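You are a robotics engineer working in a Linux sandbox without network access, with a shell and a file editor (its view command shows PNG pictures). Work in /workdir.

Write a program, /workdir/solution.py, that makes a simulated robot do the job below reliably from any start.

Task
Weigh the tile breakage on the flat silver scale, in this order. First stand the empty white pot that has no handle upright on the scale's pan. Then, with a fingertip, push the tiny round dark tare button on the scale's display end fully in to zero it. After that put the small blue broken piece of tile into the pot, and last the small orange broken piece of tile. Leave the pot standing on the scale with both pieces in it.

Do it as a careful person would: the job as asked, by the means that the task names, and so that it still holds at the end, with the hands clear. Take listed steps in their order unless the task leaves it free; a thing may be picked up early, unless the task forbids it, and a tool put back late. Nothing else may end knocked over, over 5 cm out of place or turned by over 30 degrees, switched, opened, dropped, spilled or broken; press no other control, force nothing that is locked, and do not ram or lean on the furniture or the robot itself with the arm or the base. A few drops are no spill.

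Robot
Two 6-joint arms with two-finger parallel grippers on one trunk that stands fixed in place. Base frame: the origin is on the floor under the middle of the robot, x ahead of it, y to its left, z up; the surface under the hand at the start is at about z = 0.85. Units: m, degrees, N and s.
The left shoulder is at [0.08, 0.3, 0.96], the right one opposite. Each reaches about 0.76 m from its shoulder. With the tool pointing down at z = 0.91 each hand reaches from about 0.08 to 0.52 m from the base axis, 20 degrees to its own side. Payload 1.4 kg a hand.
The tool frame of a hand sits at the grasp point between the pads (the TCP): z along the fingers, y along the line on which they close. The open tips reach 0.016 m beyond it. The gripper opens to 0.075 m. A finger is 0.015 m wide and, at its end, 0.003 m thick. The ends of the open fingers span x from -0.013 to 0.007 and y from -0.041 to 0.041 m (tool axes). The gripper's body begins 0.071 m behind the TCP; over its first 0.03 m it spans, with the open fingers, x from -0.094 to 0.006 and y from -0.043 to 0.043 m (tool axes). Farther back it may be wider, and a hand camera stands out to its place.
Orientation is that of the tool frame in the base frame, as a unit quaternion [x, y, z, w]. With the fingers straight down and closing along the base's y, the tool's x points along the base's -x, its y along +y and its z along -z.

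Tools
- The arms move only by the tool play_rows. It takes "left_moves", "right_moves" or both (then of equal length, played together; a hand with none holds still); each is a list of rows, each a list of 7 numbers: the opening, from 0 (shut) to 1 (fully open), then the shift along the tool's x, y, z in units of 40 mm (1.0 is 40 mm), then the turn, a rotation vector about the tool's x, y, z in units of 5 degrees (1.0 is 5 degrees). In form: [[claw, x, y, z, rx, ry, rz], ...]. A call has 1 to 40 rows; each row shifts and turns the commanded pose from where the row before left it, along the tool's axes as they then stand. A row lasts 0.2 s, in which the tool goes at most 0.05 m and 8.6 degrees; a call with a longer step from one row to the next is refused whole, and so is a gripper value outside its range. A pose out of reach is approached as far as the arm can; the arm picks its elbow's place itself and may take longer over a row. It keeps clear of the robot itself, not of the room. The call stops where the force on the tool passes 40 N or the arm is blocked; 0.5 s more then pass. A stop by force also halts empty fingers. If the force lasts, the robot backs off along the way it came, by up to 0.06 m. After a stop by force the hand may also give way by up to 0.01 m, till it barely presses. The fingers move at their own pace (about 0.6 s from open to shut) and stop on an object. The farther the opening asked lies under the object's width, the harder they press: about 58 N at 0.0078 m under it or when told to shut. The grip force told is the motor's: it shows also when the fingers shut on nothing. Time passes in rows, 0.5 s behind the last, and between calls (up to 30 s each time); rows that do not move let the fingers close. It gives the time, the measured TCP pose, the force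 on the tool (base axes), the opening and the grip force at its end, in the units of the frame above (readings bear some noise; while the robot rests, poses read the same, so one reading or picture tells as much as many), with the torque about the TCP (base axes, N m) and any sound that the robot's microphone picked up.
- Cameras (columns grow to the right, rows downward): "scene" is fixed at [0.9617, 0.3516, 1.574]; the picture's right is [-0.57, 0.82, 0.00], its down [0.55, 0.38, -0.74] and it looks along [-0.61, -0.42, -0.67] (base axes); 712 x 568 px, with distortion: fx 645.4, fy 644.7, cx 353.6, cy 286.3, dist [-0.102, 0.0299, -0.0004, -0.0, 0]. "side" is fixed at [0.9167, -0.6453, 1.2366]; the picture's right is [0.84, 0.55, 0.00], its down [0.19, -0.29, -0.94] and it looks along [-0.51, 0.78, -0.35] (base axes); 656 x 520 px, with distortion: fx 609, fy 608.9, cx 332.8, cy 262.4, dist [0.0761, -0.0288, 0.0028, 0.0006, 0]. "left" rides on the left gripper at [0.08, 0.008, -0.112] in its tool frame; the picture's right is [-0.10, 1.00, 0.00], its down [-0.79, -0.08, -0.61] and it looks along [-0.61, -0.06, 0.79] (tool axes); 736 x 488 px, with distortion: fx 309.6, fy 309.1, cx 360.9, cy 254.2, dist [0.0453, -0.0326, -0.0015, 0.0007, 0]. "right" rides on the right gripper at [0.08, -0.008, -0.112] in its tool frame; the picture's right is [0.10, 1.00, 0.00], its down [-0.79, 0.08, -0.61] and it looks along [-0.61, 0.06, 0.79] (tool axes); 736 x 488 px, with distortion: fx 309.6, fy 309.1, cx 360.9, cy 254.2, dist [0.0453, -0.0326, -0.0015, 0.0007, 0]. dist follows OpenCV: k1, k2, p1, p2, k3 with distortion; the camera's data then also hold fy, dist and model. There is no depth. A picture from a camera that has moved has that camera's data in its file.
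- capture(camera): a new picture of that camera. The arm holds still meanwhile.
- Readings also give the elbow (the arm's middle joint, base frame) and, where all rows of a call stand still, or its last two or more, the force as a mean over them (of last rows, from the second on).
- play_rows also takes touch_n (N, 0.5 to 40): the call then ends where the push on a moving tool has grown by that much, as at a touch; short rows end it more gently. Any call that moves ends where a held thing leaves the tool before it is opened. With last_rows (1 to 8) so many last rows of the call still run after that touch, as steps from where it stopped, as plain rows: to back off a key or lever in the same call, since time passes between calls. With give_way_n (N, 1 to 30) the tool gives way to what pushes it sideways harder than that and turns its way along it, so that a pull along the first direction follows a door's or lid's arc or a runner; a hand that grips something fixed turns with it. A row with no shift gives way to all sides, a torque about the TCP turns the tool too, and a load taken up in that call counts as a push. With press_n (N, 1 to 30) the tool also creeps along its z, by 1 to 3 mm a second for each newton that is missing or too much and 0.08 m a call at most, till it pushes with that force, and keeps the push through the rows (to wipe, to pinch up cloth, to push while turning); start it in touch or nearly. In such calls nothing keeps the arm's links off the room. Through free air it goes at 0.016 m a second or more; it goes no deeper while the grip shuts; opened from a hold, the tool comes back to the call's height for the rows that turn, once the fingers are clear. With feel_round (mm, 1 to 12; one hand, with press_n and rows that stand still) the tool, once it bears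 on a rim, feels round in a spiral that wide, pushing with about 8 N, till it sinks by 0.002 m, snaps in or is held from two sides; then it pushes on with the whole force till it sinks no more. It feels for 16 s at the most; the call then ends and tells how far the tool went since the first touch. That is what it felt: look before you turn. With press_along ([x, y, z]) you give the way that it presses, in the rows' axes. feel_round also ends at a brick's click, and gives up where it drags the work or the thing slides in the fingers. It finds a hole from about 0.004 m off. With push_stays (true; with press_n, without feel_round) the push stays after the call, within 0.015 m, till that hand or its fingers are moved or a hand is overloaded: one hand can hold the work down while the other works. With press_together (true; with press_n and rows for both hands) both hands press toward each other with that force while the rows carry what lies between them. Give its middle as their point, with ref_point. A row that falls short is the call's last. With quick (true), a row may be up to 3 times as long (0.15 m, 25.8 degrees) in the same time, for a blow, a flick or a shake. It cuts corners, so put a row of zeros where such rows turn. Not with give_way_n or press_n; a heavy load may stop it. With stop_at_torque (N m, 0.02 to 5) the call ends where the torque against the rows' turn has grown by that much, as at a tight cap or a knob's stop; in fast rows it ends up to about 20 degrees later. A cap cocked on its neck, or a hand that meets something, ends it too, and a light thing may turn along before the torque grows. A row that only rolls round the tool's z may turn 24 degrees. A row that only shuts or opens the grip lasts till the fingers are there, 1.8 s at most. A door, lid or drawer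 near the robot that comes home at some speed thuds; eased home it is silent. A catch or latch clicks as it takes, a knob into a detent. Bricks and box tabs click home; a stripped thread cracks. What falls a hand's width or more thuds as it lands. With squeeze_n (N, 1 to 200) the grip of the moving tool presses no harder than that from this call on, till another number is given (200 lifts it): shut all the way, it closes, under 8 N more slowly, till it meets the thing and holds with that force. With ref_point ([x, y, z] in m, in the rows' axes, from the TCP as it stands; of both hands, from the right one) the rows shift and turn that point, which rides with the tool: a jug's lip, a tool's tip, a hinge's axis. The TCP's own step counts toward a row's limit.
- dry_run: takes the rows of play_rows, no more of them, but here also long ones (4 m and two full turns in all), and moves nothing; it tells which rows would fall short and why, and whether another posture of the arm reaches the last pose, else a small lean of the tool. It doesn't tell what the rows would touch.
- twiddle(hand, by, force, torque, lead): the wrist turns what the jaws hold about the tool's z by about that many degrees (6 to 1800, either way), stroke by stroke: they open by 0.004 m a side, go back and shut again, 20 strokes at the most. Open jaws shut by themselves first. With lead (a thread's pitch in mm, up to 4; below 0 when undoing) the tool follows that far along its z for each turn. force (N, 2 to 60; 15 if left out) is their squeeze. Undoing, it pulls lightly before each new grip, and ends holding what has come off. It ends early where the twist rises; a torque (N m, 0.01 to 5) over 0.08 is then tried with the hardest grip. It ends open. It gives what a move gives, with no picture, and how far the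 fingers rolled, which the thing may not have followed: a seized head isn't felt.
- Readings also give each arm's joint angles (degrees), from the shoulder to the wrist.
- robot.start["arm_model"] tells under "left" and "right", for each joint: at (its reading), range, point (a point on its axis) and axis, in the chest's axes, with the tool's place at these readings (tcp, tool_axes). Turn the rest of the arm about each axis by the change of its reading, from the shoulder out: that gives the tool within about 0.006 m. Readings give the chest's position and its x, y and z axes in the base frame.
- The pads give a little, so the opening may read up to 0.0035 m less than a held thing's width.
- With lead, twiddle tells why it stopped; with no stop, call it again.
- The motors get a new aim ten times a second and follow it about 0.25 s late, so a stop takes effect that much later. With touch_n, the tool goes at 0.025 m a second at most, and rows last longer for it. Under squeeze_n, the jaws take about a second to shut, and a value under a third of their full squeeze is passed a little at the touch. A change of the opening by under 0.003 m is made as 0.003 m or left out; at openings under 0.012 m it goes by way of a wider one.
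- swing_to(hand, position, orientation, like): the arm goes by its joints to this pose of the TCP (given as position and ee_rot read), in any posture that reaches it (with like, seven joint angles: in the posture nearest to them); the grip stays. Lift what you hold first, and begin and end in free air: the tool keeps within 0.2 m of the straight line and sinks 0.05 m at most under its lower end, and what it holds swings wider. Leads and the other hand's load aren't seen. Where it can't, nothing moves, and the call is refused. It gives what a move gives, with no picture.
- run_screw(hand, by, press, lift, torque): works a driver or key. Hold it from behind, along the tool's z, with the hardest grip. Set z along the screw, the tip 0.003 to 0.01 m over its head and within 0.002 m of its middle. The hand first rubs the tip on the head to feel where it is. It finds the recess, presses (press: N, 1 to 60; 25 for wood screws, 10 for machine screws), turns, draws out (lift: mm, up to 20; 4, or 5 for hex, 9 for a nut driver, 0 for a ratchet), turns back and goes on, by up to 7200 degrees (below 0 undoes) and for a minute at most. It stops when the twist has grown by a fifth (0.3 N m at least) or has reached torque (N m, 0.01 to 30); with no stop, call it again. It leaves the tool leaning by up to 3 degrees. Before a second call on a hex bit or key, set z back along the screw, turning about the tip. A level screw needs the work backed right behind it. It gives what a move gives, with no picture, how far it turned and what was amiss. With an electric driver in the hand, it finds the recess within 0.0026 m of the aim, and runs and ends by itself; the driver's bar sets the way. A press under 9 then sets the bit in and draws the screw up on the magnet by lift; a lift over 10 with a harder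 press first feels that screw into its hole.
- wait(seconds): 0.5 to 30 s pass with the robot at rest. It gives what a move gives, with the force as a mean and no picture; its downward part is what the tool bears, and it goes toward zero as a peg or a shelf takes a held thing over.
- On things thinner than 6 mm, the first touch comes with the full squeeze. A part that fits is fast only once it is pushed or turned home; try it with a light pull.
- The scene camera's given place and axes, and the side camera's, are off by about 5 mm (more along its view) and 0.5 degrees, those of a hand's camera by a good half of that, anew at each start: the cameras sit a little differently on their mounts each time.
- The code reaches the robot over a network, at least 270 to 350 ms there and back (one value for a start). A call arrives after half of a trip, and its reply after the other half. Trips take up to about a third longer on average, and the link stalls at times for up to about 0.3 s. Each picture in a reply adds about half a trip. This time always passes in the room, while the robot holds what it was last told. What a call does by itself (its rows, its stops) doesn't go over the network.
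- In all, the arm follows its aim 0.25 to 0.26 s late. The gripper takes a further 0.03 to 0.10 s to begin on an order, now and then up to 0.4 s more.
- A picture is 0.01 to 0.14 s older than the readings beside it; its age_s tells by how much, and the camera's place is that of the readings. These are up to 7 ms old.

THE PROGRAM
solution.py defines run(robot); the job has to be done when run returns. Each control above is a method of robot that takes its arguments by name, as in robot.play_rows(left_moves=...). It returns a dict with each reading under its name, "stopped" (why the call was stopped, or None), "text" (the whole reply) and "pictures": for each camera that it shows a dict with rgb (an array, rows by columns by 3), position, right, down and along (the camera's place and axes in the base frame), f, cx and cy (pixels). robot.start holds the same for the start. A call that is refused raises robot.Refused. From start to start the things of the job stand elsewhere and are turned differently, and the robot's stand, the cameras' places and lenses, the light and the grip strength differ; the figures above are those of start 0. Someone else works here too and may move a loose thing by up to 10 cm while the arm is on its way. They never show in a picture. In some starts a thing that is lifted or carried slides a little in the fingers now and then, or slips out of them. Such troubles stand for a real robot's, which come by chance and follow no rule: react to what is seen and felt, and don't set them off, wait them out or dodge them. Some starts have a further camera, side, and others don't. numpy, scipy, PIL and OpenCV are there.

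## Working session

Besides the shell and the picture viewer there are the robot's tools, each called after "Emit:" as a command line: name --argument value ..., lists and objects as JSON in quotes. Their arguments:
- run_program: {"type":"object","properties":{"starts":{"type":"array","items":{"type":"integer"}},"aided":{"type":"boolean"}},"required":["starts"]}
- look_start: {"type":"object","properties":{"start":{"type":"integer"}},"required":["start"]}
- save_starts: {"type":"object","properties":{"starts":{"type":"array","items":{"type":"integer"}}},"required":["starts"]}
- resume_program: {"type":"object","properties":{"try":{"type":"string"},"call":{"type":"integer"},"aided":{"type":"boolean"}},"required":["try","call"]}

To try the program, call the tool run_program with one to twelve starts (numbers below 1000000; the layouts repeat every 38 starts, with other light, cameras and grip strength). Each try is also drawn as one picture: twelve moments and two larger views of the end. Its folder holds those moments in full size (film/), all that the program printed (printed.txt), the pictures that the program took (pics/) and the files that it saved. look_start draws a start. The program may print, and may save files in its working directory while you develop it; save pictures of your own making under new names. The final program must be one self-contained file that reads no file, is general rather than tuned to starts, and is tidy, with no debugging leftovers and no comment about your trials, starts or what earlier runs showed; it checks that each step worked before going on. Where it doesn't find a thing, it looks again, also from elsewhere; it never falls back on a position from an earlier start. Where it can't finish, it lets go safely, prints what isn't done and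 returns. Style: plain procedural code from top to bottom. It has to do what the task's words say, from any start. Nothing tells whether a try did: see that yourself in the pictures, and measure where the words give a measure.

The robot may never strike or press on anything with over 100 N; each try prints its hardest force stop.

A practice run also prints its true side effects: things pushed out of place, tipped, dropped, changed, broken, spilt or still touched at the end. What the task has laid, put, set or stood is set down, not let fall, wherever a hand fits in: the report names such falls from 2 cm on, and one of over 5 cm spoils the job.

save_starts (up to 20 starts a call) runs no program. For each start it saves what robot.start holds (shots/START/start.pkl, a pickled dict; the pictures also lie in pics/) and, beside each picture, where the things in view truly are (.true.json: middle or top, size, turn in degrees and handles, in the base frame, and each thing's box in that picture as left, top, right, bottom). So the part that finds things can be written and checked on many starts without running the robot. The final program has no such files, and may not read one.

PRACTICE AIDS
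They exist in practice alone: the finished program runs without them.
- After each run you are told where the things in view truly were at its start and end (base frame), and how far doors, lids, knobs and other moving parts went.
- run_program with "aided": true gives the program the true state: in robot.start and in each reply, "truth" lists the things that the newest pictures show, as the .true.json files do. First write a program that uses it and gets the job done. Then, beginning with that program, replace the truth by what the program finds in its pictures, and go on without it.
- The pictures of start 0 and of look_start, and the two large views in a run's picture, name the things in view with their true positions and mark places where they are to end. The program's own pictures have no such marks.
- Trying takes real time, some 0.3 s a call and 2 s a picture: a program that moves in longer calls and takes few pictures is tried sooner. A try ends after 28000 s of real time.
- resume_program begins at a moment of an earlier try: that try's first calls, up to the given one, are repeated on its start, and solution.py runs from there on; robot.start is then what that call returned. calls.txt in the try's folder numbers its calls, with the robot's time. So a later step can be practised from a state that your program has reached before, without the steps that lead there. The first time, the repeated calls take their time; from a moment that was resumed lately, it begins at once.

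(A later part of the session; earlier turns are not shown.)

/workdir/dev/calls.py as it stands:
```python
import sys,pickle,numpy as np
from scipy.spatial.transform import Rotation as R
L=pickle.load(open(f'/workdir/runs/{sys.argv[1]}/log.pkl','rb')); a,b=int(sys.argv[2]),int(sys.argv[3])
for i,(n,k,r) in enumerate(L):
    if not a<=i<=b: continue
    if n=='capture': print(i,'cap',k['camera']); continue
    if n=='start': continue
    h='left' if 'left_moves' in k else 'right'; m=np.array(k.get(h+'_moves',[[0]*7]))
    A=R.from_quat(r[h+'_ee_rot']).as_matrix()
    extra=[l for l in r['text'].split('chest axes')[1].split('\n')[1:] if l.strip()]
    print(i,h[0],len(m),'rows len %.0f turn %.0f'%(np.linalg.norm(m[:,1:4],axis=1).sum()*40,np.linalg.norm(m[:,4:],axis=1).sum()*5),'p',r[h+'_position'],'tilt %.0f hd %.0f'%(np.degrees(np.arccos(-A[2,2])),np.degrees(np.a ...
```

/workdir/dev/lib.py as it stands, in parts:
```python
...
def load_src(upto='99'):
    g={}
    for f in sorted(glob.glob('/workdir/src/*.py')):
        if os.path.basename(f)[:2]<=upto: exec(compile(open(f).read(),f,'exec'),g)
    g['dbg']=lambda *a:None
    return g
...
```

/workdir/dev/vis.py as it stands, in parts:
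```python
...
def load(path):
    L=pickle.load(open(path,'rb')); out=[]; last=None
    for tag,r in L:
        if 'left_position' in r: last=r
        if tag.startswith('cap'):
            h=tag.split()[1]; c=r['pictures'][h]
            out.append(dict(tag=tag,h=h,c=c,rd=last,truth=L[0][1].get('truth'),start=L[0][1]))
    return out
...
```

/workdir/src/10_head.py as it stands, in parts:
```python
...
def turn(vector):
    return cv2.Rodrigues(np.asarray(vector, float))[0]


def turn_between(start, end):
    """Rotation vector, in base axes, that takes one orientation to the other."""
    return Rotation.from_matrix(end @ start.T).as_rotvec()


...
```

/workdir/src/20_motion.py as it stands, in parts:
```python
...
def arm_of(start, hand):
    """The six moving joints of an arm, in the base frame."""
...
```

```bash
cd /workdir; awk -F'[][]' '$2>=55' runs/007_start0/notes.txt | cut -c1-170; python3 dev/calls.py 007_start0 68 118 | cut -c1-200
```

```text
[58] fit spot blue q 0.70 moved [-0.0, 1.4, -0.1] yaw 0.4 lean [0.8, 1.7]
[58] close_in blue piece tilt 17
[59] set_fingers right 0.0 0.0426
[62] fit held_corners blue q 0.77 moved [0.8, -2.5, -1.0] yaw -0.1 lean [1.5, 1.7]
[62] deepest_place [-0.002, 0.002, -0.0047] lowest -0.0369
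[65] fit spot pot q 0.79 moved [0.6, 4.8, -0.5] yaw -0.0 lean [0.2, 3.3]
[70] fit spot pot q 0.80 moved [1.1, -1.1, 0.1] yaw -0.0 lean [0.3, 2.8]
[70] close_in pot tilt 38
[78] fit spot scale q 0.78 moved [-1.0, -0.9, 1.6] yaw -0.3 lean [0.7, 3.1]
[78] same_figures False 0.2078 std 0.2954 0.2677
[78] fit spot pot q 0.93 moved [1.8, -3.7, 0.8] yaw 0.0 lean [0.2, 2.5]
[78] pot_is_on_pan True [0.0068, 0.0036, 0.0019]
[80] fit spot orange q 0.77 moved [5.4, 7.3, 8.1] yaw -0.9 lean [1.0, 0.7]
[80] plan_pinch open 0.0638 tilt 20 roll 0 dir 90
[84] fit spot orange q 0.78 moved [6.1, 4.3, 3.2] yaw 0.9 lean [1.9, 2.2]
[88] fit spot orange q 0.78 moved [-0.2, 0.7, 0.6] yaw 0.1 lean [1.5, 2.0]
[88] close_in orange piece tilt 17
[89] set_fingers right 0.0 0.0429
[93] fit held_corners orange q 0.84 moved [1.6, 1.0, -0.5] yaw 1.2 lean [2.1, 1.9]
[93] deepest_place [-0.006, 0.0, -0.0016] lowest -0.0321
[96] fit spot pot q 0.71 moved [1.5, 2.4, -1.5] yaw 0.0 lean [0.6, 2.6]
[103] fit spot pot q 0.82 moved [1.1, 1.3, 1.4] yaw -0.0 lean [0.4, 2.5]
[107] fit spot pot q 0.84 moved [-0.6, 0.4, -0.1] yaw -0.0 lean [0.3, 2.6]
[107] close_in pot tilt 37
[117] fit spot scale q 0.82 moved [0.6, 0.4, -0.3] yaw -0.0 lean [0.9, 3.0]
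[117] same_figures False 0.2183 std 0.2839 0.2954
[117] fit spot pot q 0.94 moved [-0.5, -5.8, 0.9] yaw 0.0 lean [0.3, 2.5]
[117] pot_is_on_pan True [0.0059, 0.0029, 0.0023]
68 r 2 rows len 10 turn 1 p [0.5629, -0.0458, 1.0299] tilt 39 hd 26 gap 0.0426 F [4.7, 1.7, 0.4] q [26, 51, 0, 24, 66, 88, 2]
69 r 1 rows len 6 turn 1 p [0.5624, -0.0461, 1.0238] tilt 38 hd 26 gap 0.0426 F [-1.7, -1.3, -2.6] q [26, 51, 0, 26, 65, 88, 2]
70 cap right
71 r 7 rows len 49 turn 0 p [0.5618, -0.046, 0.9662] tilt 37 hd 26 gap 0.0426 F [8.7, 4.9, 1.5] q [26, 44, 0, 51, 48, 88, 2]
72 r 2 rows len 9 turn 1 p [0.5619, -0.0455, 0.9719] tilt 37 hd 26 gap 0.0426 F [-1.2, -0.8, -4.7] q [26, 44, 0, 51, 48, 88, 2]
73 r 1 rows len 3 turn 1 p [0.5629, -0.0458, 0.976] tilt 38 hd 26 gap 0.0426 F [4.3, 2.5, -0.4] q [26, 43, 0, 52, 47, 88, 2]
74 r 3 rows len 0 turn 0 p [0.5615, -0.0467, 0.9737] tilt 38 hd 26 gap 0.0507 F [-3.3, -0.8, -2.1] q [26, 43, 0, 52, 48, 88, 2]
75 r 4 rows len 40 turn 0 p [0.5641, -0.0452, 1.0371] tilt 41 hd 26 gap 0.0507 F [-7.9, -4.0, -4.3] q [26, 46, 0, 34, 59, 88, 2]
76 r 3 rows len 0 turn 0 p [0.5651, -0.0449, 1.0358] tilt 41 hd 26 gap 0.0747 F [0.1, 0.3, 1.4] q [26, 46, 0, 34, 59, 88, 2]
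77 r 8 rows len 199 turn 21 p [0.3938, -0.1329, 1.0441] tilt 19 hd 27 gap 0.0747 F [6.6, 3.7, 4.2] q [26, 16, 0, 71, 74, 90, 0]
78 cap right
79 r 7 rows len 172 turn 23 p [0.4844, -0.2785, 1.0525] tilt 23 hd 4 gap 0.0747 F [-0.4, 1.0, -0.8] q [3, 26, 0, 56, 75, 90, -1]
80 cap right
81 r 3 rows len 0 turn 0 p [0.4853, -0.2779, 1.0524] tilt 23 hd 4 gap 0.0647 F [-4.2, -0.8, -2.2] q [3, 26, 0, 56, 75, 90, -1]
82 r 5 rows len 107 turn 16 p [0.586, -0.264, 1.0503] tilt 36 hd 12 gap 0.0647 F [-10.2, -0.8, -4.0] q [3, 42, 0, 35, 67, 86, -8]
83 r 8 rows len 142 turn 17 p [0.5984, -0.2604, 0.9155] tilt 21 hd 13 gap 0.0647 F [-3.2, -0.4, 1.1] q [4, 62, 0, 26, 71, 86, -8]
84 cap right
85 r 7 rows len 49 turn 4 p [0.5943, -0.2584, 0.8608] tilt 16 hd 13 gap 0.0647 F [4.7, -0.6, 2.4] q [4, 70, 0, 21, 73, 86, -8]
86 r 1 rows len 6 turn 2 p [0.6048, -0.2577, 0.8757] tilt 20 hd 13 gap 0.0647 F [-0.4, 0.6, 3.1] q [4, 65, 0, 28, 67, 86, -9]
87 r 2 rows len 12 turn 3 p [0.596, -0.258, 0.8658] tilt 17 hd 13 gap 0.0647 F [5.4, -0.5, 4.0] q [4, 66, 0, 28, 69, 86, -9]
88 cap right
89 r 3 rows len 0 turn 0 p [0.5955, -0.2577, 0.8657] tilt 17 hd 14 gap 0.0429 F [-3.6, -0.4, 2.3] q [4, 67, 0, 26, 70, 86, -9]
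90 r 3 rows len 40 turn 4 p [0.5845, -0.2588, 0.8761] tilt 16 hd 14 gap 0.0429 F [4.5, -0.3, -2.0] q [4, 61, 0, 35, 68, 86, -9]
91 r 3 rows len 40 turn 2 p [0.5839, -0.2584, 0.928] tilt 20 hd 14 gap 0.0429 F [-9.3, -0.6, -3.0] q [4, 59, 0, 28, 74, 86, -9]
92 r 7 rows len 122 turn 17 p [0.5758, -0.2599, 1.0436] tilt 35 hd 14 gap 0.0429 F [-0.9, -0.5, -2.8] q [4, 38, 0, 42, 65, 86, -9]
93 cap right
94 r 9 rows len 209 turn 14 p [0.5573, -0.053, 1.0591] tilt 43 hd 27 gap 0.0429 F [4.9, 3.2, 2.8] q [26, 43, 0, 34, 60, 89, 0]
95 r 1 rows len 17 turn 3 p [0.5637, -0.0504, 1.0505] tilt 41 hd 26 gap 0.0429 F [-6.0, -1.7, -1.4] q [26, 52, 0, 18, 69, 89, 1]
96 cap right
97 r 4 rows len 29 turn 3 p [0.5653, -0.0476, 1.0183] tilt 37 hd 26 gap 0.0429 F [-2.8, -1.6, -1.2] q [26, 56, 0, 18, 70, 88, 1]
98 r 1 rows len 5 turn 0 p [0.5626, -0.0484, 1.0123] tilt 37 hd 26 gap 0.0429 F [0.7, 1.0, -1.0] q [26, 50, 0, 30, 63, 88, 1]
99 r 2 rows len 9 turn 1 p [0.5615, -0.0498, 1.0229] tilt 37 hd 26 gap 0.0429 F [6.7, 3.9, 1.8] q [26, 51, 0, 26, 66, 88, 1]
100 r 1 rows len 2 turn 0 p [0.5615, -0.0482, 1.0191] tilt 37 hd 26 gap 0.0429 F [-8.0, -4.8, -5.0] q [26, 50, 0, 29, 64, 88, 1]
101 r 1 rows len 2 turn 0 p [0.5622, -0.049, 1.0243] tilt 38 hd 26 gap 0.0429 F [-2.8, -1.2, -2.2] q [26, 50, 0, 27, 65, 88, 1]
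102 r 1 rows len 3 turn 0 p [0.562, -0.0489, 1.0192] tilt 37 hd 26 gap 0.0429 F [2.0, 1.8, 0.1] q [26, 50, 0, 29, 64, 88, 1]
103 cap right
104 r 1 rows len 4 turn 0 p [0.5627, -0.0483, 1.0329] tilt 39 hd 26 gap 0.0429 F [2.4, 1.4, 1.7] q [26, 52, 0, 23, 67, 88, 1]
105 r 2 rows len 10 turn 1 p [0.5634, -0.0476, 1.0201] tilt 37 hd 26 gap 0.0429 F [3.2, 1.9, 1.8] q [26, 52, 0, 25, 66, 88, 2]
106 r 1 rows len 3 turn 0 p [0.5641, -0.0468, 1.0222] tilt 37 hd 26 gap 0.0429 F [-1.0, -0.2, 0.9] q [26, 54, 0, 20, 69, 89, 1]
107 cap right
108 r 6 rows len 44 turn 0 p [0.5641, -0.0477, 0.9615] tilt 35 hd 26 gap 0.0428 F [3.5, 1.4, -1.0] q [26, 47, 0, 48, 50, 89, 1]
109 r 3 rows len 17 turn 2 p [0.5655, -0.046, 0.9823] tilt 38 hd 26 gap 0.0428 F [7.4, 3.4, 0.8] q [26, 44, 0, 49, 49, 89, 1]
110 r 1 rows len 5 turn 1 p [0.5649, -0.0476, 0.9834] tilt 38 hd 26 gap 0.0428 F [8.8, 5.3, 2.1] q [26, 44, 0, 48, 50, 88, 1]
111 r 1 rows len 5 turn 1 p [0.5641, -0.0469, 0.9793] tilt 38 hd 26 gap 0.0428 F [6.1, 2.5, 1.3] q [26, 44, 0, 49, 49, 89, 1]
112 r 3 rows len 0 turn 0 p [0.5629, -0.0478, 0.9783] tilt 37 hd 26 gap 0.0508 F [0.0, 0.2, -0.3] q [26, 44, 0, 49, 50, 89, 1]
113 r 4 rows len 40 turn 0 p [0.5631, -0.0473, 1.0288] tilt 39 hd 26 gap 0.0508 F [-10.7, -5.5, -5.1] q [26, 48, 0, 30, 62, 89, 1]
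114 r 2 rows len 21 turn 2 p [0.5618, -0.0479, 1.0431] tilt 41 hd 26 gap 0.0508 F [-2.3, -1.2, -2.4] q [26, 48, 0, 29, 63, 88, 1]
115 r 3 rows len 0 turn 0 p [0.562, -0.0473, 1.0401] tilt 41 hd 26 gap 0.0747 F [2.2, 1.2, 0.6] q [26, 47, 0, 31, 62, 89, 1]
116 r 8 rows len 194 turn 21 p [0.3919, -0.1318, 1.0393] tilt 20 hd 26 gap 0.0747 F [5.7, 2.1, 3.4] q [27, 14, 0, 75, 71, 90, 1]
117 cap right
118 r 14 rows len 337 turn 61 p [0.2729, -0.4525, 1.04] tilt 15 hd -34 gap 0.0747 F [-3.4, 3.9, -4.3] q [-38, -4, 0, 94, 76, 85, -3]
```

View /workdir/runs/007_start0/film.png

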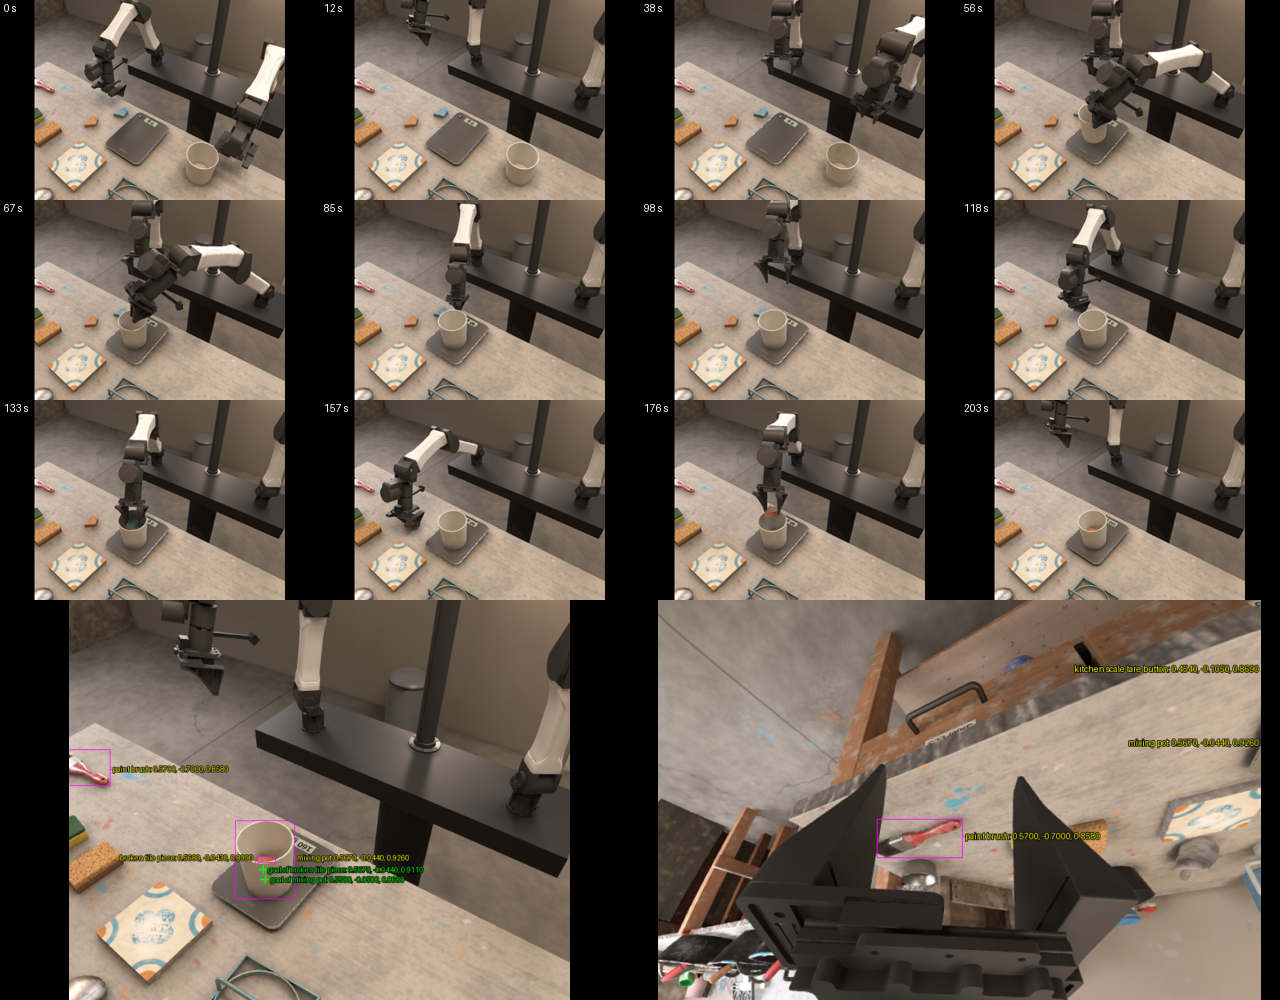

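```bash
cd /workdir; cat > dev/lag.py <<'E'
import sys; sys.path.insert(0,'/workdir/dev')
from lib import *
G=load_src(); globals().update(G)
def fk(arm,angles):
    rotation, shift, points, directions = np.eye(3), np.zeros(3), [], []
    for point, direction, change in zip(arm.points, arm.directions, angles - arm.at):
        points.append(rotation @ point + shift); directions.append(rotation @ direction)
        rotation = rotation @ turn(direction * change); shift = points[-1] - rotation @ point
    tcp=rotation @ arm.tcp + shift; d=np.array(directions)
    return tcp, rotation@arm.tool, np.r_[np.cross(d, tcp - np.array(points)).T, 0.3 * d.T]
def ik(arm,p,A,q):
    for _ in range(40):
        t,R,J=fk(arm,q); e=np.r_[p-t,0.3*turn_between(R,A)]
        s=np.linalg.solve(J.T@J+2e-6*np.eye(6),J.T@e); q=q+s/max(1,np.abs(s).max()/.2)
    return q,np.linalg.norm(e)
if __name__=='__main__':
    L=pickle.load(open(f'/workdir/runs/{sys.argv[1]}/log.pkl','rb')); h=sys.argv[2]; st=L[0][2]; arm=arm_of(st,h); U=[0,1,3,4,5,6]
    p=np.array(st[h+'_position']); A=Rotation.from_quat(st[h+'_ee_rot']).as_matrix(); qp=np.radians(st[h+'_joint angles'])[U]; qcp=qp
    for i,(n,k,r) in enumerate(L):
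        if h+'_moves' not in k: continue
        for row in np.array(k[h+'_moves']):
            p=p+A@row[1:4]*.04; A=A@turn(np.radians(row[4:]*5))
        q=np.radians(r[h+'_joint angles'])[U]; qc,e=ik(arm,p,A,np.maximum(q,[-9,-9,.5,-9,-9,-9]))
        if 'press_n' in k: print('PRESS')
        print(i,'dq_cmd',' '.join('%5.1f'%x for x in np.degrees(qc-qcp)),'| lag',' '.join('%5.1f'%x for x in np.degrees(q-qc)),'| elbow %3.0f'%np.degrees(q[2]),'dp',np.round((r[h+'_position']-p)*1000),'%.0f'%(e*1000))
        qcp=qc
E
python3 dev/lag.py 007_start0 right
```

```text
3 dq_cmd  -0.1  -1.8  -6.7   8.5  -0.0   0.0 | lag   0.1   0.6   0.5  -0.3   0.0  -0.0 | elbow  87 dp [-2.  1. -5.] 0
4 dq_cmd  -0.1  -9.4 -18.3  14.9  -0.1  -0.1 | lag   0.1   0.5   0.9  -0.5   0.0   0.1 | elbow  69 dp [ 0.  0. -7.] 0
6 dq_cmd -34.5 -19.5  21.6  -5.5   0.5   0.2 | lag   0.2   0.1  -0.1   0.3   0.2   0.1 | elbow  90 dp [-1.  1. -0.] 0
9 dq_cmd  60.5  18.5 -18.2  -4.6  -0.3  -0.1 | lag   0.3  -0.3   0.4  -0.1   0.3   0.8 | elbow  72 dp [-2.  1.  0.] 0
34 dq_cmd   0.0   0.0  -0.0   0.0   0.0   0.0 | lag   0.4  -0.2   0.3  -0.1   0.3   0.5 | elbow  72 dp [-2.  2.  0.] 0
35 dq_cmd  -1.7   9.6 -11.3  -5.7  -2.2  -0.1 | lag   0.6  -0.9   0.8   0.5   0.7   0.4 | elbow  61 dp [-6.  0.  2.] 0
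36 dq_cmd  -0.2  -1.4  31.9 -30.9  -0.3   0.1 | lag   0.4  -0.6  -0.5   0.7   0.4   0.1 | elbow  92 dp [-0.  1.  7.] 0
38 dq_cmd   0.6   1.0   6.6  -7.0   0.6   0.9 | lag   0.1  -0.6   0.1   0.0   0.0  -0.2 | elbow  99 dp [0. 0. 4.] 0
39 dq_cmd   0.3  -0.1  -0.6   0.8   0.5   0.4 | lag  -0.1  -0.5   0.7  -0.8  -0.3  -0.0 | elbow  99 dp [-0. -0.  1.] 0
40 dq_cmd   0.2   0.1  -0.9   1.0   0.3  -0.2 | lag   0.1  -0.5   0.7  -0.7   0.1   0.1 | elbow  98 dp [-1.  0.  0.] 0
41 dq_cmd  -0.2  -0.2   0.1  -0.3  -0.3  -0.2 | lag   0.2  -0.3   0.5  -0.2   0.2   0.3 | elbow  98 dp [-2.  1. -0.] 0
PRESS
43 dq_cmd  -0.0   0.0  -0.0   0.0   0.0  -0.0 | lag   0.2   0.3   2.5  -3.5   0.2   0.3 | elbow 100 dp [ -1.   1. -11.] 0
44 dq_cmd  -0.0  -2.0  -6.5   8.5  -0.0  -0.0 | lag   0.2   1.8   5.7  -6.5   0.2   0.3 | elbow  97 dp [ -5.  -0. -36.] 0
45 dq_cmd  -0.0   6.4 -45.2  37.0   0.1   0.1 | lag   0.3  -5.0  13.6  -9.0   0.2   0.2 | elbow  60 dp [ -3.   0. -24.] 0
46 dq_cmd   0.0   0.0  -0.0   0.0   0.0   0.0 | lag   0.2  -4.7  13.1  -8.5   0.2   0.2 | elbow  59 dp [ -3.  -1. -24.] 0
47 dq_cmd   1.9 -10.6  16.2   3.8   1.4  -1.2 | lag  -0.1  -2.4  10.1  -7.9  -0.2   0.2 | elbow  72 dp [  2.   1. -28.] 0
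49 dq_cmd -11.0  -6.8   7.5  -0.6   0.4  -0.1 | lag   0.4  -2.1   9.5  -7.2   0.1   0.3 | elbow  79 dp [ -0.   3. -29.] 0
51 dq_cmd   0.0   0.0   0.0   0.0   0.0   0.0 | lag   0.4  -2.1   9.5  -7.2   0.1   0.3 | elbow  79 dp [ -0.   3. -29.] 0
52 dq_cmd  -2.0  33.8 -53.4  19.6   6.0  23.4 | lag   0.4 -12.7  29.3 -17.1   0.0  -0.0 | elbow  46 dp [ -3.   2. -23.] 0
53 dq_cmd  -0.1 -12.3  57.1 -40.1   0.1   0.4 | lag   0.6  -0.8   6.1  -5.9   0.1   0.2 | elbow  80 dp [ -3.   4. -21.] 0
55 dq_cmd  -0.0   2.1   6.9  -8.7   0.2   0.7 | lag   0.3   0.4   4.2  -5.4  -0.1  -0.1 | elbow  85 dp [ -1.   2. -21.] 0
56 dq_cmd   0.3  -0.5   0.8  -0.3   0.1   0.2 | lag   0.2   0.8   3.8  -5.2  -0.0  -0.2 | elbow  85 dp [  1.   2. -22.] 0
57 dq_cmd   0.1  -0.4   0.4  -0.2  -0.1   0.1 | lag   0.2   1.1   3.5  -5.2   0.0  -0.1 | elbow  85 dp [  2.   2. -23.] 0
59 dq_cmd   0.0  -0.0   0.0  -0.0   0.0   0.0 | lag   0.1   1.1   3.5  -5.2   0.2  -0.1 | elbow  85 dp [  2.   0. -23.] 0
60 dq_cmd  -0.0  -1.2  -7.3   8.5   0.0   0.0 | lag   0.1   1.4   6.2  -6.0   0.2  -0.1 | elbow  80 dp [ -5.  -1. -37.] 0
61 dq_cmd  -0.0  12.4 -58.9  40.3   0.0  -0.0 | lag   0.2  -9.2  22.9 -13.4   0.0   0.0 | elbow  38 dp [ -4.   1. -27.] 10
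63 dq_cmd  11.2   9.3  -5.9 -24.6  -9.1 -23.5 | lag   0.0  -9.0  22.9 -12.7   0.4   0.5 | elbow  32 dp [ -5.  -3. -29.] 11
64 dq_cmd   0.4  -1.7   4.4  -3.6  -0.0  -0.4 | lag  -0.0  -8.2  22.9 -13.2   0.3   0.5 | elbow  37 dp [ -3.  -2. -35.] 9
66 dq_cmd   0.6   5.5  -8.3   6.7   0.4   0.4 | lag  -0.0  -3.4  11.4  -7.5   0.0   0.0 | elbow  17 dp [ -3.  -2. -27.] 16
67 dq_cmd   0.0   0.8  -0.0  -0.0   0.3   0.5 | lag  -0.0  -4.0  15.0  -9.3  -0.1  -0.1 | elbow  21 dp [ -2.  -1. -37.] 15
68 dq_cmd  -0.0  -1.0   0.0  -0.1   0.1   0.0 | lag   0.1  -6.4  18.5 -11.2   0.2   0.2 | elbow  24 dp [ -3.  -1. -32.] 15
69 dq_cmd  -0.1   0.6   0.0   0.2  -0.3  -0.3 | lag   0.1  -7.2  20.4 -12.4   0.2   0.3 | elbow  26 dp [ -4.  -1. -32.] 15
71 dq_cmd  -0.0 -11.4  32.6 -21.1  -0.0  -0.0 | lag   0.2  -2.2  12.5  -8.3   0.3   0.3 | elbow  51 dp [ -4.  -1. -41.] 0
72 dq_cmd  -0.0  -1.0   0.4  -0.6   0.0  -0.0 | lag   0.2  -1.8  12.3  -7.8   0.2   0.3 | elbow  51 dp [ -5.  -1. -44.] 0
73 dq_cmd  -0.0  -0.7   0.8  -0.8   0.1  -0.0 | lag   0.2  -1.8  12.0  -7.9   0.1   0.3 | elbow  52 dp [ -4.  -0. -43.] 0
74 dq_cmd  -0.0   0.0   0.0  -0.0   0.0  -0.0 | lag   0.1  -1.6  12.0  -7.3   0.1   0.3 | elbow  52 dp [ -6.  -1. -45.] 0
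75 dq_cmd   0.0  10.1 -28.1  18.0   0.0   0.0 | lag   0.2  -9.5  22.9 -14.2   0.2   0.3 | elbow  34 dp [ -3.   0. -21.] 11
76 dq_cmd  -0.0   0.1  -0.2   0.1  -0.0  -0.0 | lag   0.2  -9.3  22.9 -14.3   0.2   0.3 | elbow  34 dp [ -2.   1. -23.] 11
77 dq_cmd   0.3 -37.3  50.7   8.0   1.7  -1.8 | lag   0.2  -1.5   9.0  -7.5   0.0   0.4 | elbow  71 dp [  4.   4. -29.] 0
79 dq_cmd -23.3  14.2 -22.0   4.0   0.1  -0.2 | lag  -0.0  -5.8  16.0 -10.4  -0.2  -0.2 | elbow  56 dp [ -2.  -0. -26.] 0
81 dq_cmd  -0.0   0.0  -0.0   0.0   0.0  -0.0 | lag   0.1  -5.6  15.6 -10.2   0.0  -0.1 | elbow  56 dp [ -1.   0. -26.] 0
82 dq_cmd   0.5  19.4 -28.1  -4.9  -4.0  -7.4 | lag  -0.0  -9.3  22.9 -12.8   0.4   0.5 | elbow  35 dp [ -7.  -2. -26.] 12
83 dq_cmd   0.2  18.4  -6.1   4.8  -0.3  -0.6 | lag  -0.0  -8.2  20.3 -13.6   0.1   0.4 | elbow  26 dp [  0.  -1. -19.] 11
85 dq_cmd   0.3   5.4   0.0  -1.2   0.2  -0.3 | lag  -0.0  -5.2  15.7 -10.5   0.1   0.5 | elbow  21 dp [ -2.  -0. -24.] 9
86 dq_cmd  -0.0  -0.7  -0.0  -0.8  -0.0  -0.2 | lag   0.0  -9.4  22.6 -15.9   0.1   0.6 | elbow  28 dp [  6.   0. -15.] 6
87 dq_cmd   0.0   1.0   0.0   1.7   0.1  -0.1 | lag  -0.0  -9.2  22.1 -15.5   0.0   0.6 | elbow  28 dp [  5.   1. -16.] 7
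89 dq_cmd   0.0   0.0   0.0   0.0  -0.0  -0.0 | lag  -0.0  -8.4  20.5 -14.3  -0.1   0.4 | elbow  26 dp [  5.   1. -16.] 7
90 dq_cmd  -0.0  -7.7   6.4  -2.6  -0.0  -0.0 | lag   0.0  -6.5  22.9 -14.4  -0.0   0.3 | elbow  35 dp [ -6.  -0. -45.] 6
91 dq_cmd  -0.0  -1.3  -6.4   5.6  -0.0  -0.0 | lag   0.1  -7.6  22.3 -13.9   0.1   0.2 | elbow  28 dp [ -4.   1. -33.] 10
92 dq_cmd  -0.2 -20.4  13.6  -9.9  -0.3   0.1 | lag   0.1  -7.8  22.9 -13.2   0.1   0.2 | elbow  42 dp [ -3.   1. -40.] 4
94 dq_cmd  22.2   5.6  -7.8  -4.3   3.7   9.3 | lag   0.2  -8.9  22.9 -13.2  -0.1   0.1 | elbow  34 dp [ -7.  -1. -31.] 14
95 dq_cmd  -0.4   4.7  -5.8   4.0  -0.8   0.8 | lag   0.4  -4.5  12.7  -8.5   0.4   0.1 | elbow  18 dp [ -6.  -0. -24.] 19
97 dq_cmd   0.1   2.8  -0.0   0.4  -0.2   0.1 | lag   0.3  -3.8  12.2  -8.3   0.1  -0.1 | elbow  18 dp [ -5.   1. -27.] 17
98 dq_cmd   0.0  -1.1   1.3  -0.6   0.1   0.1 | lag   0.4  -8.1  22.9 -14.0   0.2   0.2 | elbow  30 dp [ -4.   2. -35.] 14
99 dq_cmd  -0.0  -0.3  -1.3   0.7  -0.0  -0.2 | lag   0.3  -7.2  20.6 -12.3   0.0   0.2 | elbow  26 dp [ -4.   1. -34.] 14
100 dq_cmd   0.1   0.1   0.2  -0.5   0.2   0.0 | lag   0.4  -8.1  22.9 -13.4   0.1   0.2 | elbow  29 dp [ -5.   2. -36.] 13
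101 dq_cmd  -0.1  -0.1  -0.2   0.0  -0.0   0.0 | lag   0.4  -7.6  21.3 -12.6   0.1   0.2 | elbow  27 dp [ -5.   1. -33.] 14
102 dq_cmd   0.0   0.0   0.6  -0.3   0.1   0.0 | lag   0.3  -8.2  22.9 -13.6  -0.0   0.2 | elbow  29 dp [ -5.   1. -35.] 13
104 dq_cmd   0.1   0.0  -0.6   0.4   0.0   0.1 | lag   0.2  -6.4  17.2 -10.7  -0.1   0.1 | elbow  23 dp [ -5.   1. -25.] 16
105 dq_cmd   0.1   1.0   0.0  -0.0   0.1   0.1 | lag   0.2  -7.1  19.1 -11.6  -0.1   0.3 | elbow  25 dp [ -5.   0. -27.] 15
106 dq_cmd   0.0  -0.3  -0.0   0.0  -0.0  -0.2 | lag   0.3  -4.4  13.9  -8.9   0.0   0.4 | elbow  20 dp [ -4.   1. -28.] 15
108 dq_cmd  -0.1  -8.6  26.2 -17.6  -0.1  -0.1 | lag   0.3  -3.4  15.6  -9.5   0.1   0.5 | elbow  48 dp [ -7.  -0. -44.] 0
109 dq_cmd   0.1  -2.6   2.0  -1.6  -0.1  -0.1 | lag   0.3  -3.4  14.7  -9.5   0.3   0.4 | elbow  49 dp [ -4.   1. -40.] 0
110 dq_cmd  -0.1   0.7  -0.7   1.0  -0.2   0.2 | lag   0.2  -4.0  14.9  -9.7   0.3   0.2 | elbow  48 dp [ -4.  -0. -35.] 0
111 dq_cmd   0.1   0.4   0.3  -0.1   0.1   0.2 | lag   0.3  -4.5  15.5 -10.1   0.3  -0.0 | elbow  49 dp [ -4.  -0. -33.] 0
112 dq_cmd  -0.0   0.0  -0.0   0.0   0.0  -0.0 | lag   0.2  -4.4  15.4  -9.7   0.3  -0.0 | elbow  49 dp [ -5.  -1. -34.] 0
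113 dq_cmd   0.1   8.9 -26.0  17.1   0.1   0.1 | lag   0.2  -9.3  22.9 -14.3   0.2  -0.1 | elbow  30 dp [ -2.  -0. -24.] 13
114 dq_cmd   0.0  -1.3  -1.7   0.8  -0.0  -0.1 | lag   0.2  -8.6  22.9 -14.1   0.1   0.0 | elbow  29 dp [ -2.  -0. -31.] 14
115 dq_cmd  -0.0  -1.0   2.1  -1.1  -0.0  -0.0 | lag   0.2  -8.3  22.9 -14.4   0.2   0.0 | elbow  31 dp [ -1.   0. -34.] 15
116 dq_cmd   0.6 -38.6  56.6   2.6   1.9  -0.6 | lag   0.3  -2.2  10.1  -8.2   0.1   0.2 | elbow  75 dp [  2.   3. -30.] 0
118 dq_cmd -64.5 -17.7  19.8   4.2  -5.3  -2.9 | lag  -0.4  -3.0   9.7  -7.0  -0.1  -0.7 | elbow  94 dp [ -5.   0. -29.] 0
```

```bash
cd /workdir; cat src/10_head.py src/20_motion.py
```

```text
"""Weigh the tile breakage: pot on the scale, tare, blue piece in, orange piece in.

The left hand carries the pot by its rim; the right hand presses the button and carries the
pieces. The fixed cameras tell roughly where things are. Each last approach is steered by
fitting the thing's outline in the hand's own camera, which is first calibrated against the
fingers. Lengths are in metres and angles in radians, unless they are named otherwise.

A thing's pose is [x, y, z, yaw, lean about x, lean about y]. In a hand's camera the lean
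also takes up the difference between the hand's true and its read orientation.
"""
from itertools import product
from types import SimpleNamespace

import cv2
import numpy as np
from scipy.spatial.transform import Rotation

UP = np.array([0.0, 0.0, 1.0])
BENCH = 0.85
TRAVEL = 1.05  # at this height a hand and its load clear the pot on the scale
ATTEMPTS = 6
# The part of the bench that is searched, as the middles of square cells.
CELL = 0.2
CELLS = np.array(list(product((0.35, 0.55, 0.75), np.arange(-0.5, 0.51, CELL), [BENCH])))

# The pot; its origin is the middle of the rim.
POT_HEIGHT, POT_RIM, POT_WALL, POT_TAPER, POT_FOOT = 0.115, 0.050, 0.004, 0.068, 0.0432
# The scale; its origin is the middle of its top, x points away from the display end.
SCALE_HEIGHT, SCALE_HALF = 0.018, np.array([0.1095, 0.0846])
PAN_MIDDLE = np.array([0.017, 0.0, 0.0])
BUTTON, BUTTON_RADIUS, BUTTON_RISE = np.array([-0.087, -0.055, 0.0]), 0.0091, 0.003
DISPLAY = np.array([[-99.5, -30.2, 0], [-99.5, 30.2, 0], [-75, 30.2, 0], [-75, -30.2, 0]]) / 1000
# A piece of tile; its origin is on the top face, x runs along the longest side.
PIECE_HEIGHT = 0.018
PIECE = np.array([[-32.5, -22, 0], [32.6, -22, 0], [9.7, 21.8, 0], [-24.5, 11, 0]]) / 1000

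# The gripper, in tool axes. A finger's outline is as its camera sees it, with y from the pad.
OPEN = 0.075
FINGER = np.array([[6.7, 19.2, -40.1], [6.7, 7.3, -11.6], [6.7, 2.5, 15.1], [6.7, 0, 15.1],
                   [-5.4, 0, 14.9], [-22.9, 0, -8.1], [-38.2, 0, -33.1]]) / 1000
TIP, PAD, CAMERA = FINGER[3], np.array([-0.001, 0.0, 0.008]), np.array([0.08, 0.0, -0.112])

# How each kind of line shows: the gains for an inner side that is brighter, greener or warmer
# than the outer one, for a step of brightness either way, and for a thin bright streak.
GAINS = {"edge": (0, 0, 0, 10, 0), "ridge": (0, 0, 0, 0, 14), "crease": (0, 0, 0, 7, 28),
         "bright": (12, 0, 0, 0, 0), "dark": (-5, 0, 0, 0, 0), "finger": (-8, 0, 0, 0, 0),
         "display": (0, 25, 0, 4, 0), "blue": (0, 12, -2.5, 0, 0), "orange": (0, -10, 3, 0, 0)}


class Setback(Exception):
    """Something went wrong; the step is to be tried again from how things now stand."""


# ---------------------------------------------------------------- geometry

def unit(v):
    return v / (np.linalg.norm(v, axis=-1, keepdims=True) + 1e-12)


def along(heading):
    return np.array([np.cos(heading), np.sin(heading), 0.0])


def turn(vector):
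    return cv2.Rodrigues(np.asarray(vector, float))[0]


def turn_between(start, end):
    """Rotation vector, in base axes, that takes one orientation to the other."""
    return Rotation.from_matrix(end @ start.T).as_rotvec()


def lean_of(pose):
    return turn([pose[4], pose[5], 0.0])


def axes_of(pose):
    return lean_of(pose) @ turn(pose[3] * UP)


def placed(pose, points):
    return points @ axes_of(pose).T + pose[:3]


def relative(pose, points):
    return (points - pose[:3]) @ axes_of(pose)


def tool_axes(heading, tilt, roll=0.0):
    """Fingers down and tilted towards the heading; with no roll they close on a level line."""
    return turn(heading * UP) @ turn([roll, 0.0, 0.0]) @ turn([0.0, np.pi - tilt, 0.0])


def grid(half, step, heights=(0.0,)):
    steps = np.arange(-half, half + 1e-9, step)
    return np.array(np.meshgrid(steps, steps, heights)).reshape(3, -1).T


def arc(middle, radius, first=0.0, last=2 * np.pi, count=16):
    angles = np.linspace(first, last, count + 1)
    radius = radius / np.cos((last - first) / count / 2)
    return middle + radius * np.c_[np.cos(angles), np.sin(angles), 0 * angles]


def side_normals(corners):
    """Outward normals of a level polygon whose corners run anticlockwise."""
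    return unit(np.cross(np.roll(corners, -1, 0) - corners, UP))


def hand_points(opening):
    """Points on the fingers, the gripper's body and its camera, in tool axes."""
    back = np.arange(-TIP[2], 0.07, 0.004)
    front = np.interp(back, [-0.015, 0.008, 0.033, 0.066], [-0.0054, -0.023, -0.038, -0.06])
    thick = np.interp(back, [-0.015, 0.012, 0.04, 0.05], [0.003, 0.0073, 0.019, 0.025])
    finger = np.vstack([np.c_[front + share * (TIP[0] - front), opening / 2 + part * thick, -back]
                        for share, part in ((0, 0), (0, 0.5), (0.5, 0.75), (1, 1), (1, 0))])
    body = list(product(np.linspace(-0.094, 0.006, 6), np.linspace(-0.045, 0.045, 5), (-0.071, -0.1)))
    camera = CAMERA + list(product((-0.04, -0.018, 0.018), (-0.026, 0.026), (-0.018, 0.018)))
    return np.vstack([finger, finger * [1, -1, 1], body, camera])


def room(points, things):
    """How far these points stay from the things, each taken as an upright prism."""
    least = np.inf
    for thing in things:
        local, normals = relative(thing.pose, points), side_normals(thing.corners)
        beside = local @ normals.T - np.sum(thing.corners * normals, 1)
        least = min(least, np.maximum(beside.max(1), local[:, 2]).min())
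    return least


# ---------------------------------------------------------------- the arms

def arm_of(start, hand):
    """The six moving joints of an arm, in the base frame."""
    model = start["arm_model"][hand]
    chest, axes = np.array(start["chest position"]), np.array(start["chest axes"])
    used = [i for i, (low, high) in enumerate(model["range"]) if high > low]
    return SimpleNamespace(
        at=np.radians(model["at"])[used], limits=np.radians(model["range"])[used],
        points=np.array(model["point"])[used] @ axes + chest,
        directions=unit(np.array(model["axis"])[used] @ axes),
        tcp=np.array(model["tcp"]) @ axes + chest,
        tool=Rotation.from_matrix((np.array(model["tool_axes"]) @ axes).T).as_matrix())


def in_reach(rig, hand, position, axes):
    """Whether the arm gets to a pose with some degrees to spare at every joint."""
    arm = rig.arms[hand]
    low, high = arm.limits[:, 0] + 0.06, arm.limits[:, 1] - 0.06
    low[2] = 0.42  # a nearly straight elbow follows small corrections badly
    angles = np.clip(arm.at, low, high)
    for _ in range(30):
        rotation, shift, points, directions = np.eye(3), np.zeros(3), [], []
        for point, direction, change in zip(arm.points, arm.directions, angles - arm.at):
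            points.append(rotation @ point + shift)
            directions.append(rotation @ direction)
            rotation = rotation @ turn(direction * change)
            shift = points[-1] - rotation @ point
        tcp = rotation @ arm.tcp + shift
        error = np.r_[position - tcp, 0.3 * turn_between(rotation @ arm.tool, axes)]
        if np.linalg.norm(error) < 5e-4:
            return True
        directions = np.array(directions)
        jacobian = np.r_[np.cross(directions, tcp - np.array(points)).T, 0.3 * directions.T]
        step = np.linalg.solve(jacobian.T @ jacobian + 2e-5 * np.eye(6), jacobian.T @ error)
        angles = np.clip(angles + step / max(1.0, np.abs(step).max() / 0.4), low, high)
    return False


def bearing(rig, hand, position):
    """Heading from the shoulder to a place."""
    x, y = position[:2] - rig.arms[hand].points[0, :2]
    return np.arctan2(y, x)


def leaned(rig, hand, position, axes):
    """These axes, leaned outwards no more than the arm needs to reach the place."""
    hinge = np.cross(along(bearing(rig, hand, position)), UP)
    for angle in np.radians(np.arange(0, 70, 2)):
        if in_reach(rig, hand, position, turn(angle * hinge) @ axes):
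            return turn(angle * hinge) @ axes
    raise Setback(f"a place is out of the {hand} arm's reach")


def tool_pose(rig, hand):
    return (np.array(rig.reading[hand + "_position"]),
            Rotation.from_quat(rig.reading[hand + "_ee_rot"]).as_matrix())


def gap(rig, hand):
    return rig.reading[hand + "_finger_gap"]


def holding(rig, hand):
    return rig.opening[hand] == 0 and gap(rig, hand) > 0.002


def move(rig, hand, position, axes, step=0.025):
    """Go straight to a pose, to within the joints' friction, in rows of at most this length.

    The way is taken from the readings, so the arm's sag is made up for. The rows are in the
    commanded axes, which are therefore kept track of.
    """
    now, now_axes = tool_pose(rig, hand)
    shift, rotation = position - now, turn_between(now_axes, axes)
    commanded, rows = rig.commanded[hand], []
    count = int(np.ceil(max(np.linalg.norm(shift) / step, np.linalg.norm(rotation) / (4 * step), 1)))
    for _ in range(count):
        rows.append([rig.opening[hand] / OPEN, *(commanded.T @ shift / count / 0.04),
                     *(np.degrees(commanded.T @ rotation) / count / 5)])
        commanded = turn(rotation / count) @ commanded
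    for first in range(0, count, 40):
        rig.reading = rig.robot.play_rows(**{hand + "_moves": np.array(rows[first:first + 40]).tolist()})
        if rig.reading["stopped"]:
            break
    end, end_axes = tool_pose(rig, hand)
    if rig.reading["stopped"] or np.linalg.norm(end - position) > 0.03:
        rig.commanded[hand] = end_axes @ now_axes.T @ rig.commanded[hand]
        raise Setback(rig.reading["stopped"] or f"the {hand} hand fell short")
    rig.commanded[hand] = commanded


def settle(rig, hand, position, axes, within, step=0.008):
    """Go to a pose, correcting until the readings say that the tool is there."""
    for _ in range(6):
        now, now_axes = tool_pose(rig, hand)
        if np.linalg.norm(position - now) < within and np.linalg.norm(turn_between(now_axes, axes)) < 0.02 + 4 * within:
            break
        move(rig, hand, position, axes, step)


def rise(rig, hand, height, step=0.02):
    """Go straight up to a height: the first centimetres without turning, if the arm can."""
    position, axes = tool_pose(rig, hand)
    if height - position[2] > 0.06:
        move(rig, hand, position + 0.04 * UP, leaned(rig, hand, position + 0.04 * UP, axes), step)
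    if height - position[2] > 0.012:
        position[2] = height
        settle(rig, hand, position, leaned(rig, hand, position, axes), 0.015, 0.02)


def travel(rig, hand, position, axes):
    """Go to a pose by way of the height at which nothing is in the way."""
    rise(rig, hand, TRAVEL)
    above = np.r_[position[:2], max(position[2], TRAVEL)]
    settle(rig, hand, above, leaned(rig, hand, above, axes), 0.02, 0.025)
    if position[2] < TRAVEL - 0.005:
        move(rig, hand, position, leaned(rig, hand, position, axes), 0.02)


def park(rig, hand):
    position = np.array([0.28, 0.45 if hand == "left" else -0.45, TRAVEL])
    travel(rig, hand, position, tool_axes(bearing(rig, hand, position), np.radians(15)))


def set_fingers(rig, hand, opening):
    if abs(opening - rig.opening[hand]) > 1e-6:
        rig.opening[hand] = min(opening, OPEN)
        rows = [[rig.opening[hand] / OPEN, 0, 0, 0, 0, 0, 0]] * 3
        rig.reading = rig.robot.play_rows(**{hand + "_moves": rows}, squeeze_n=30)
```

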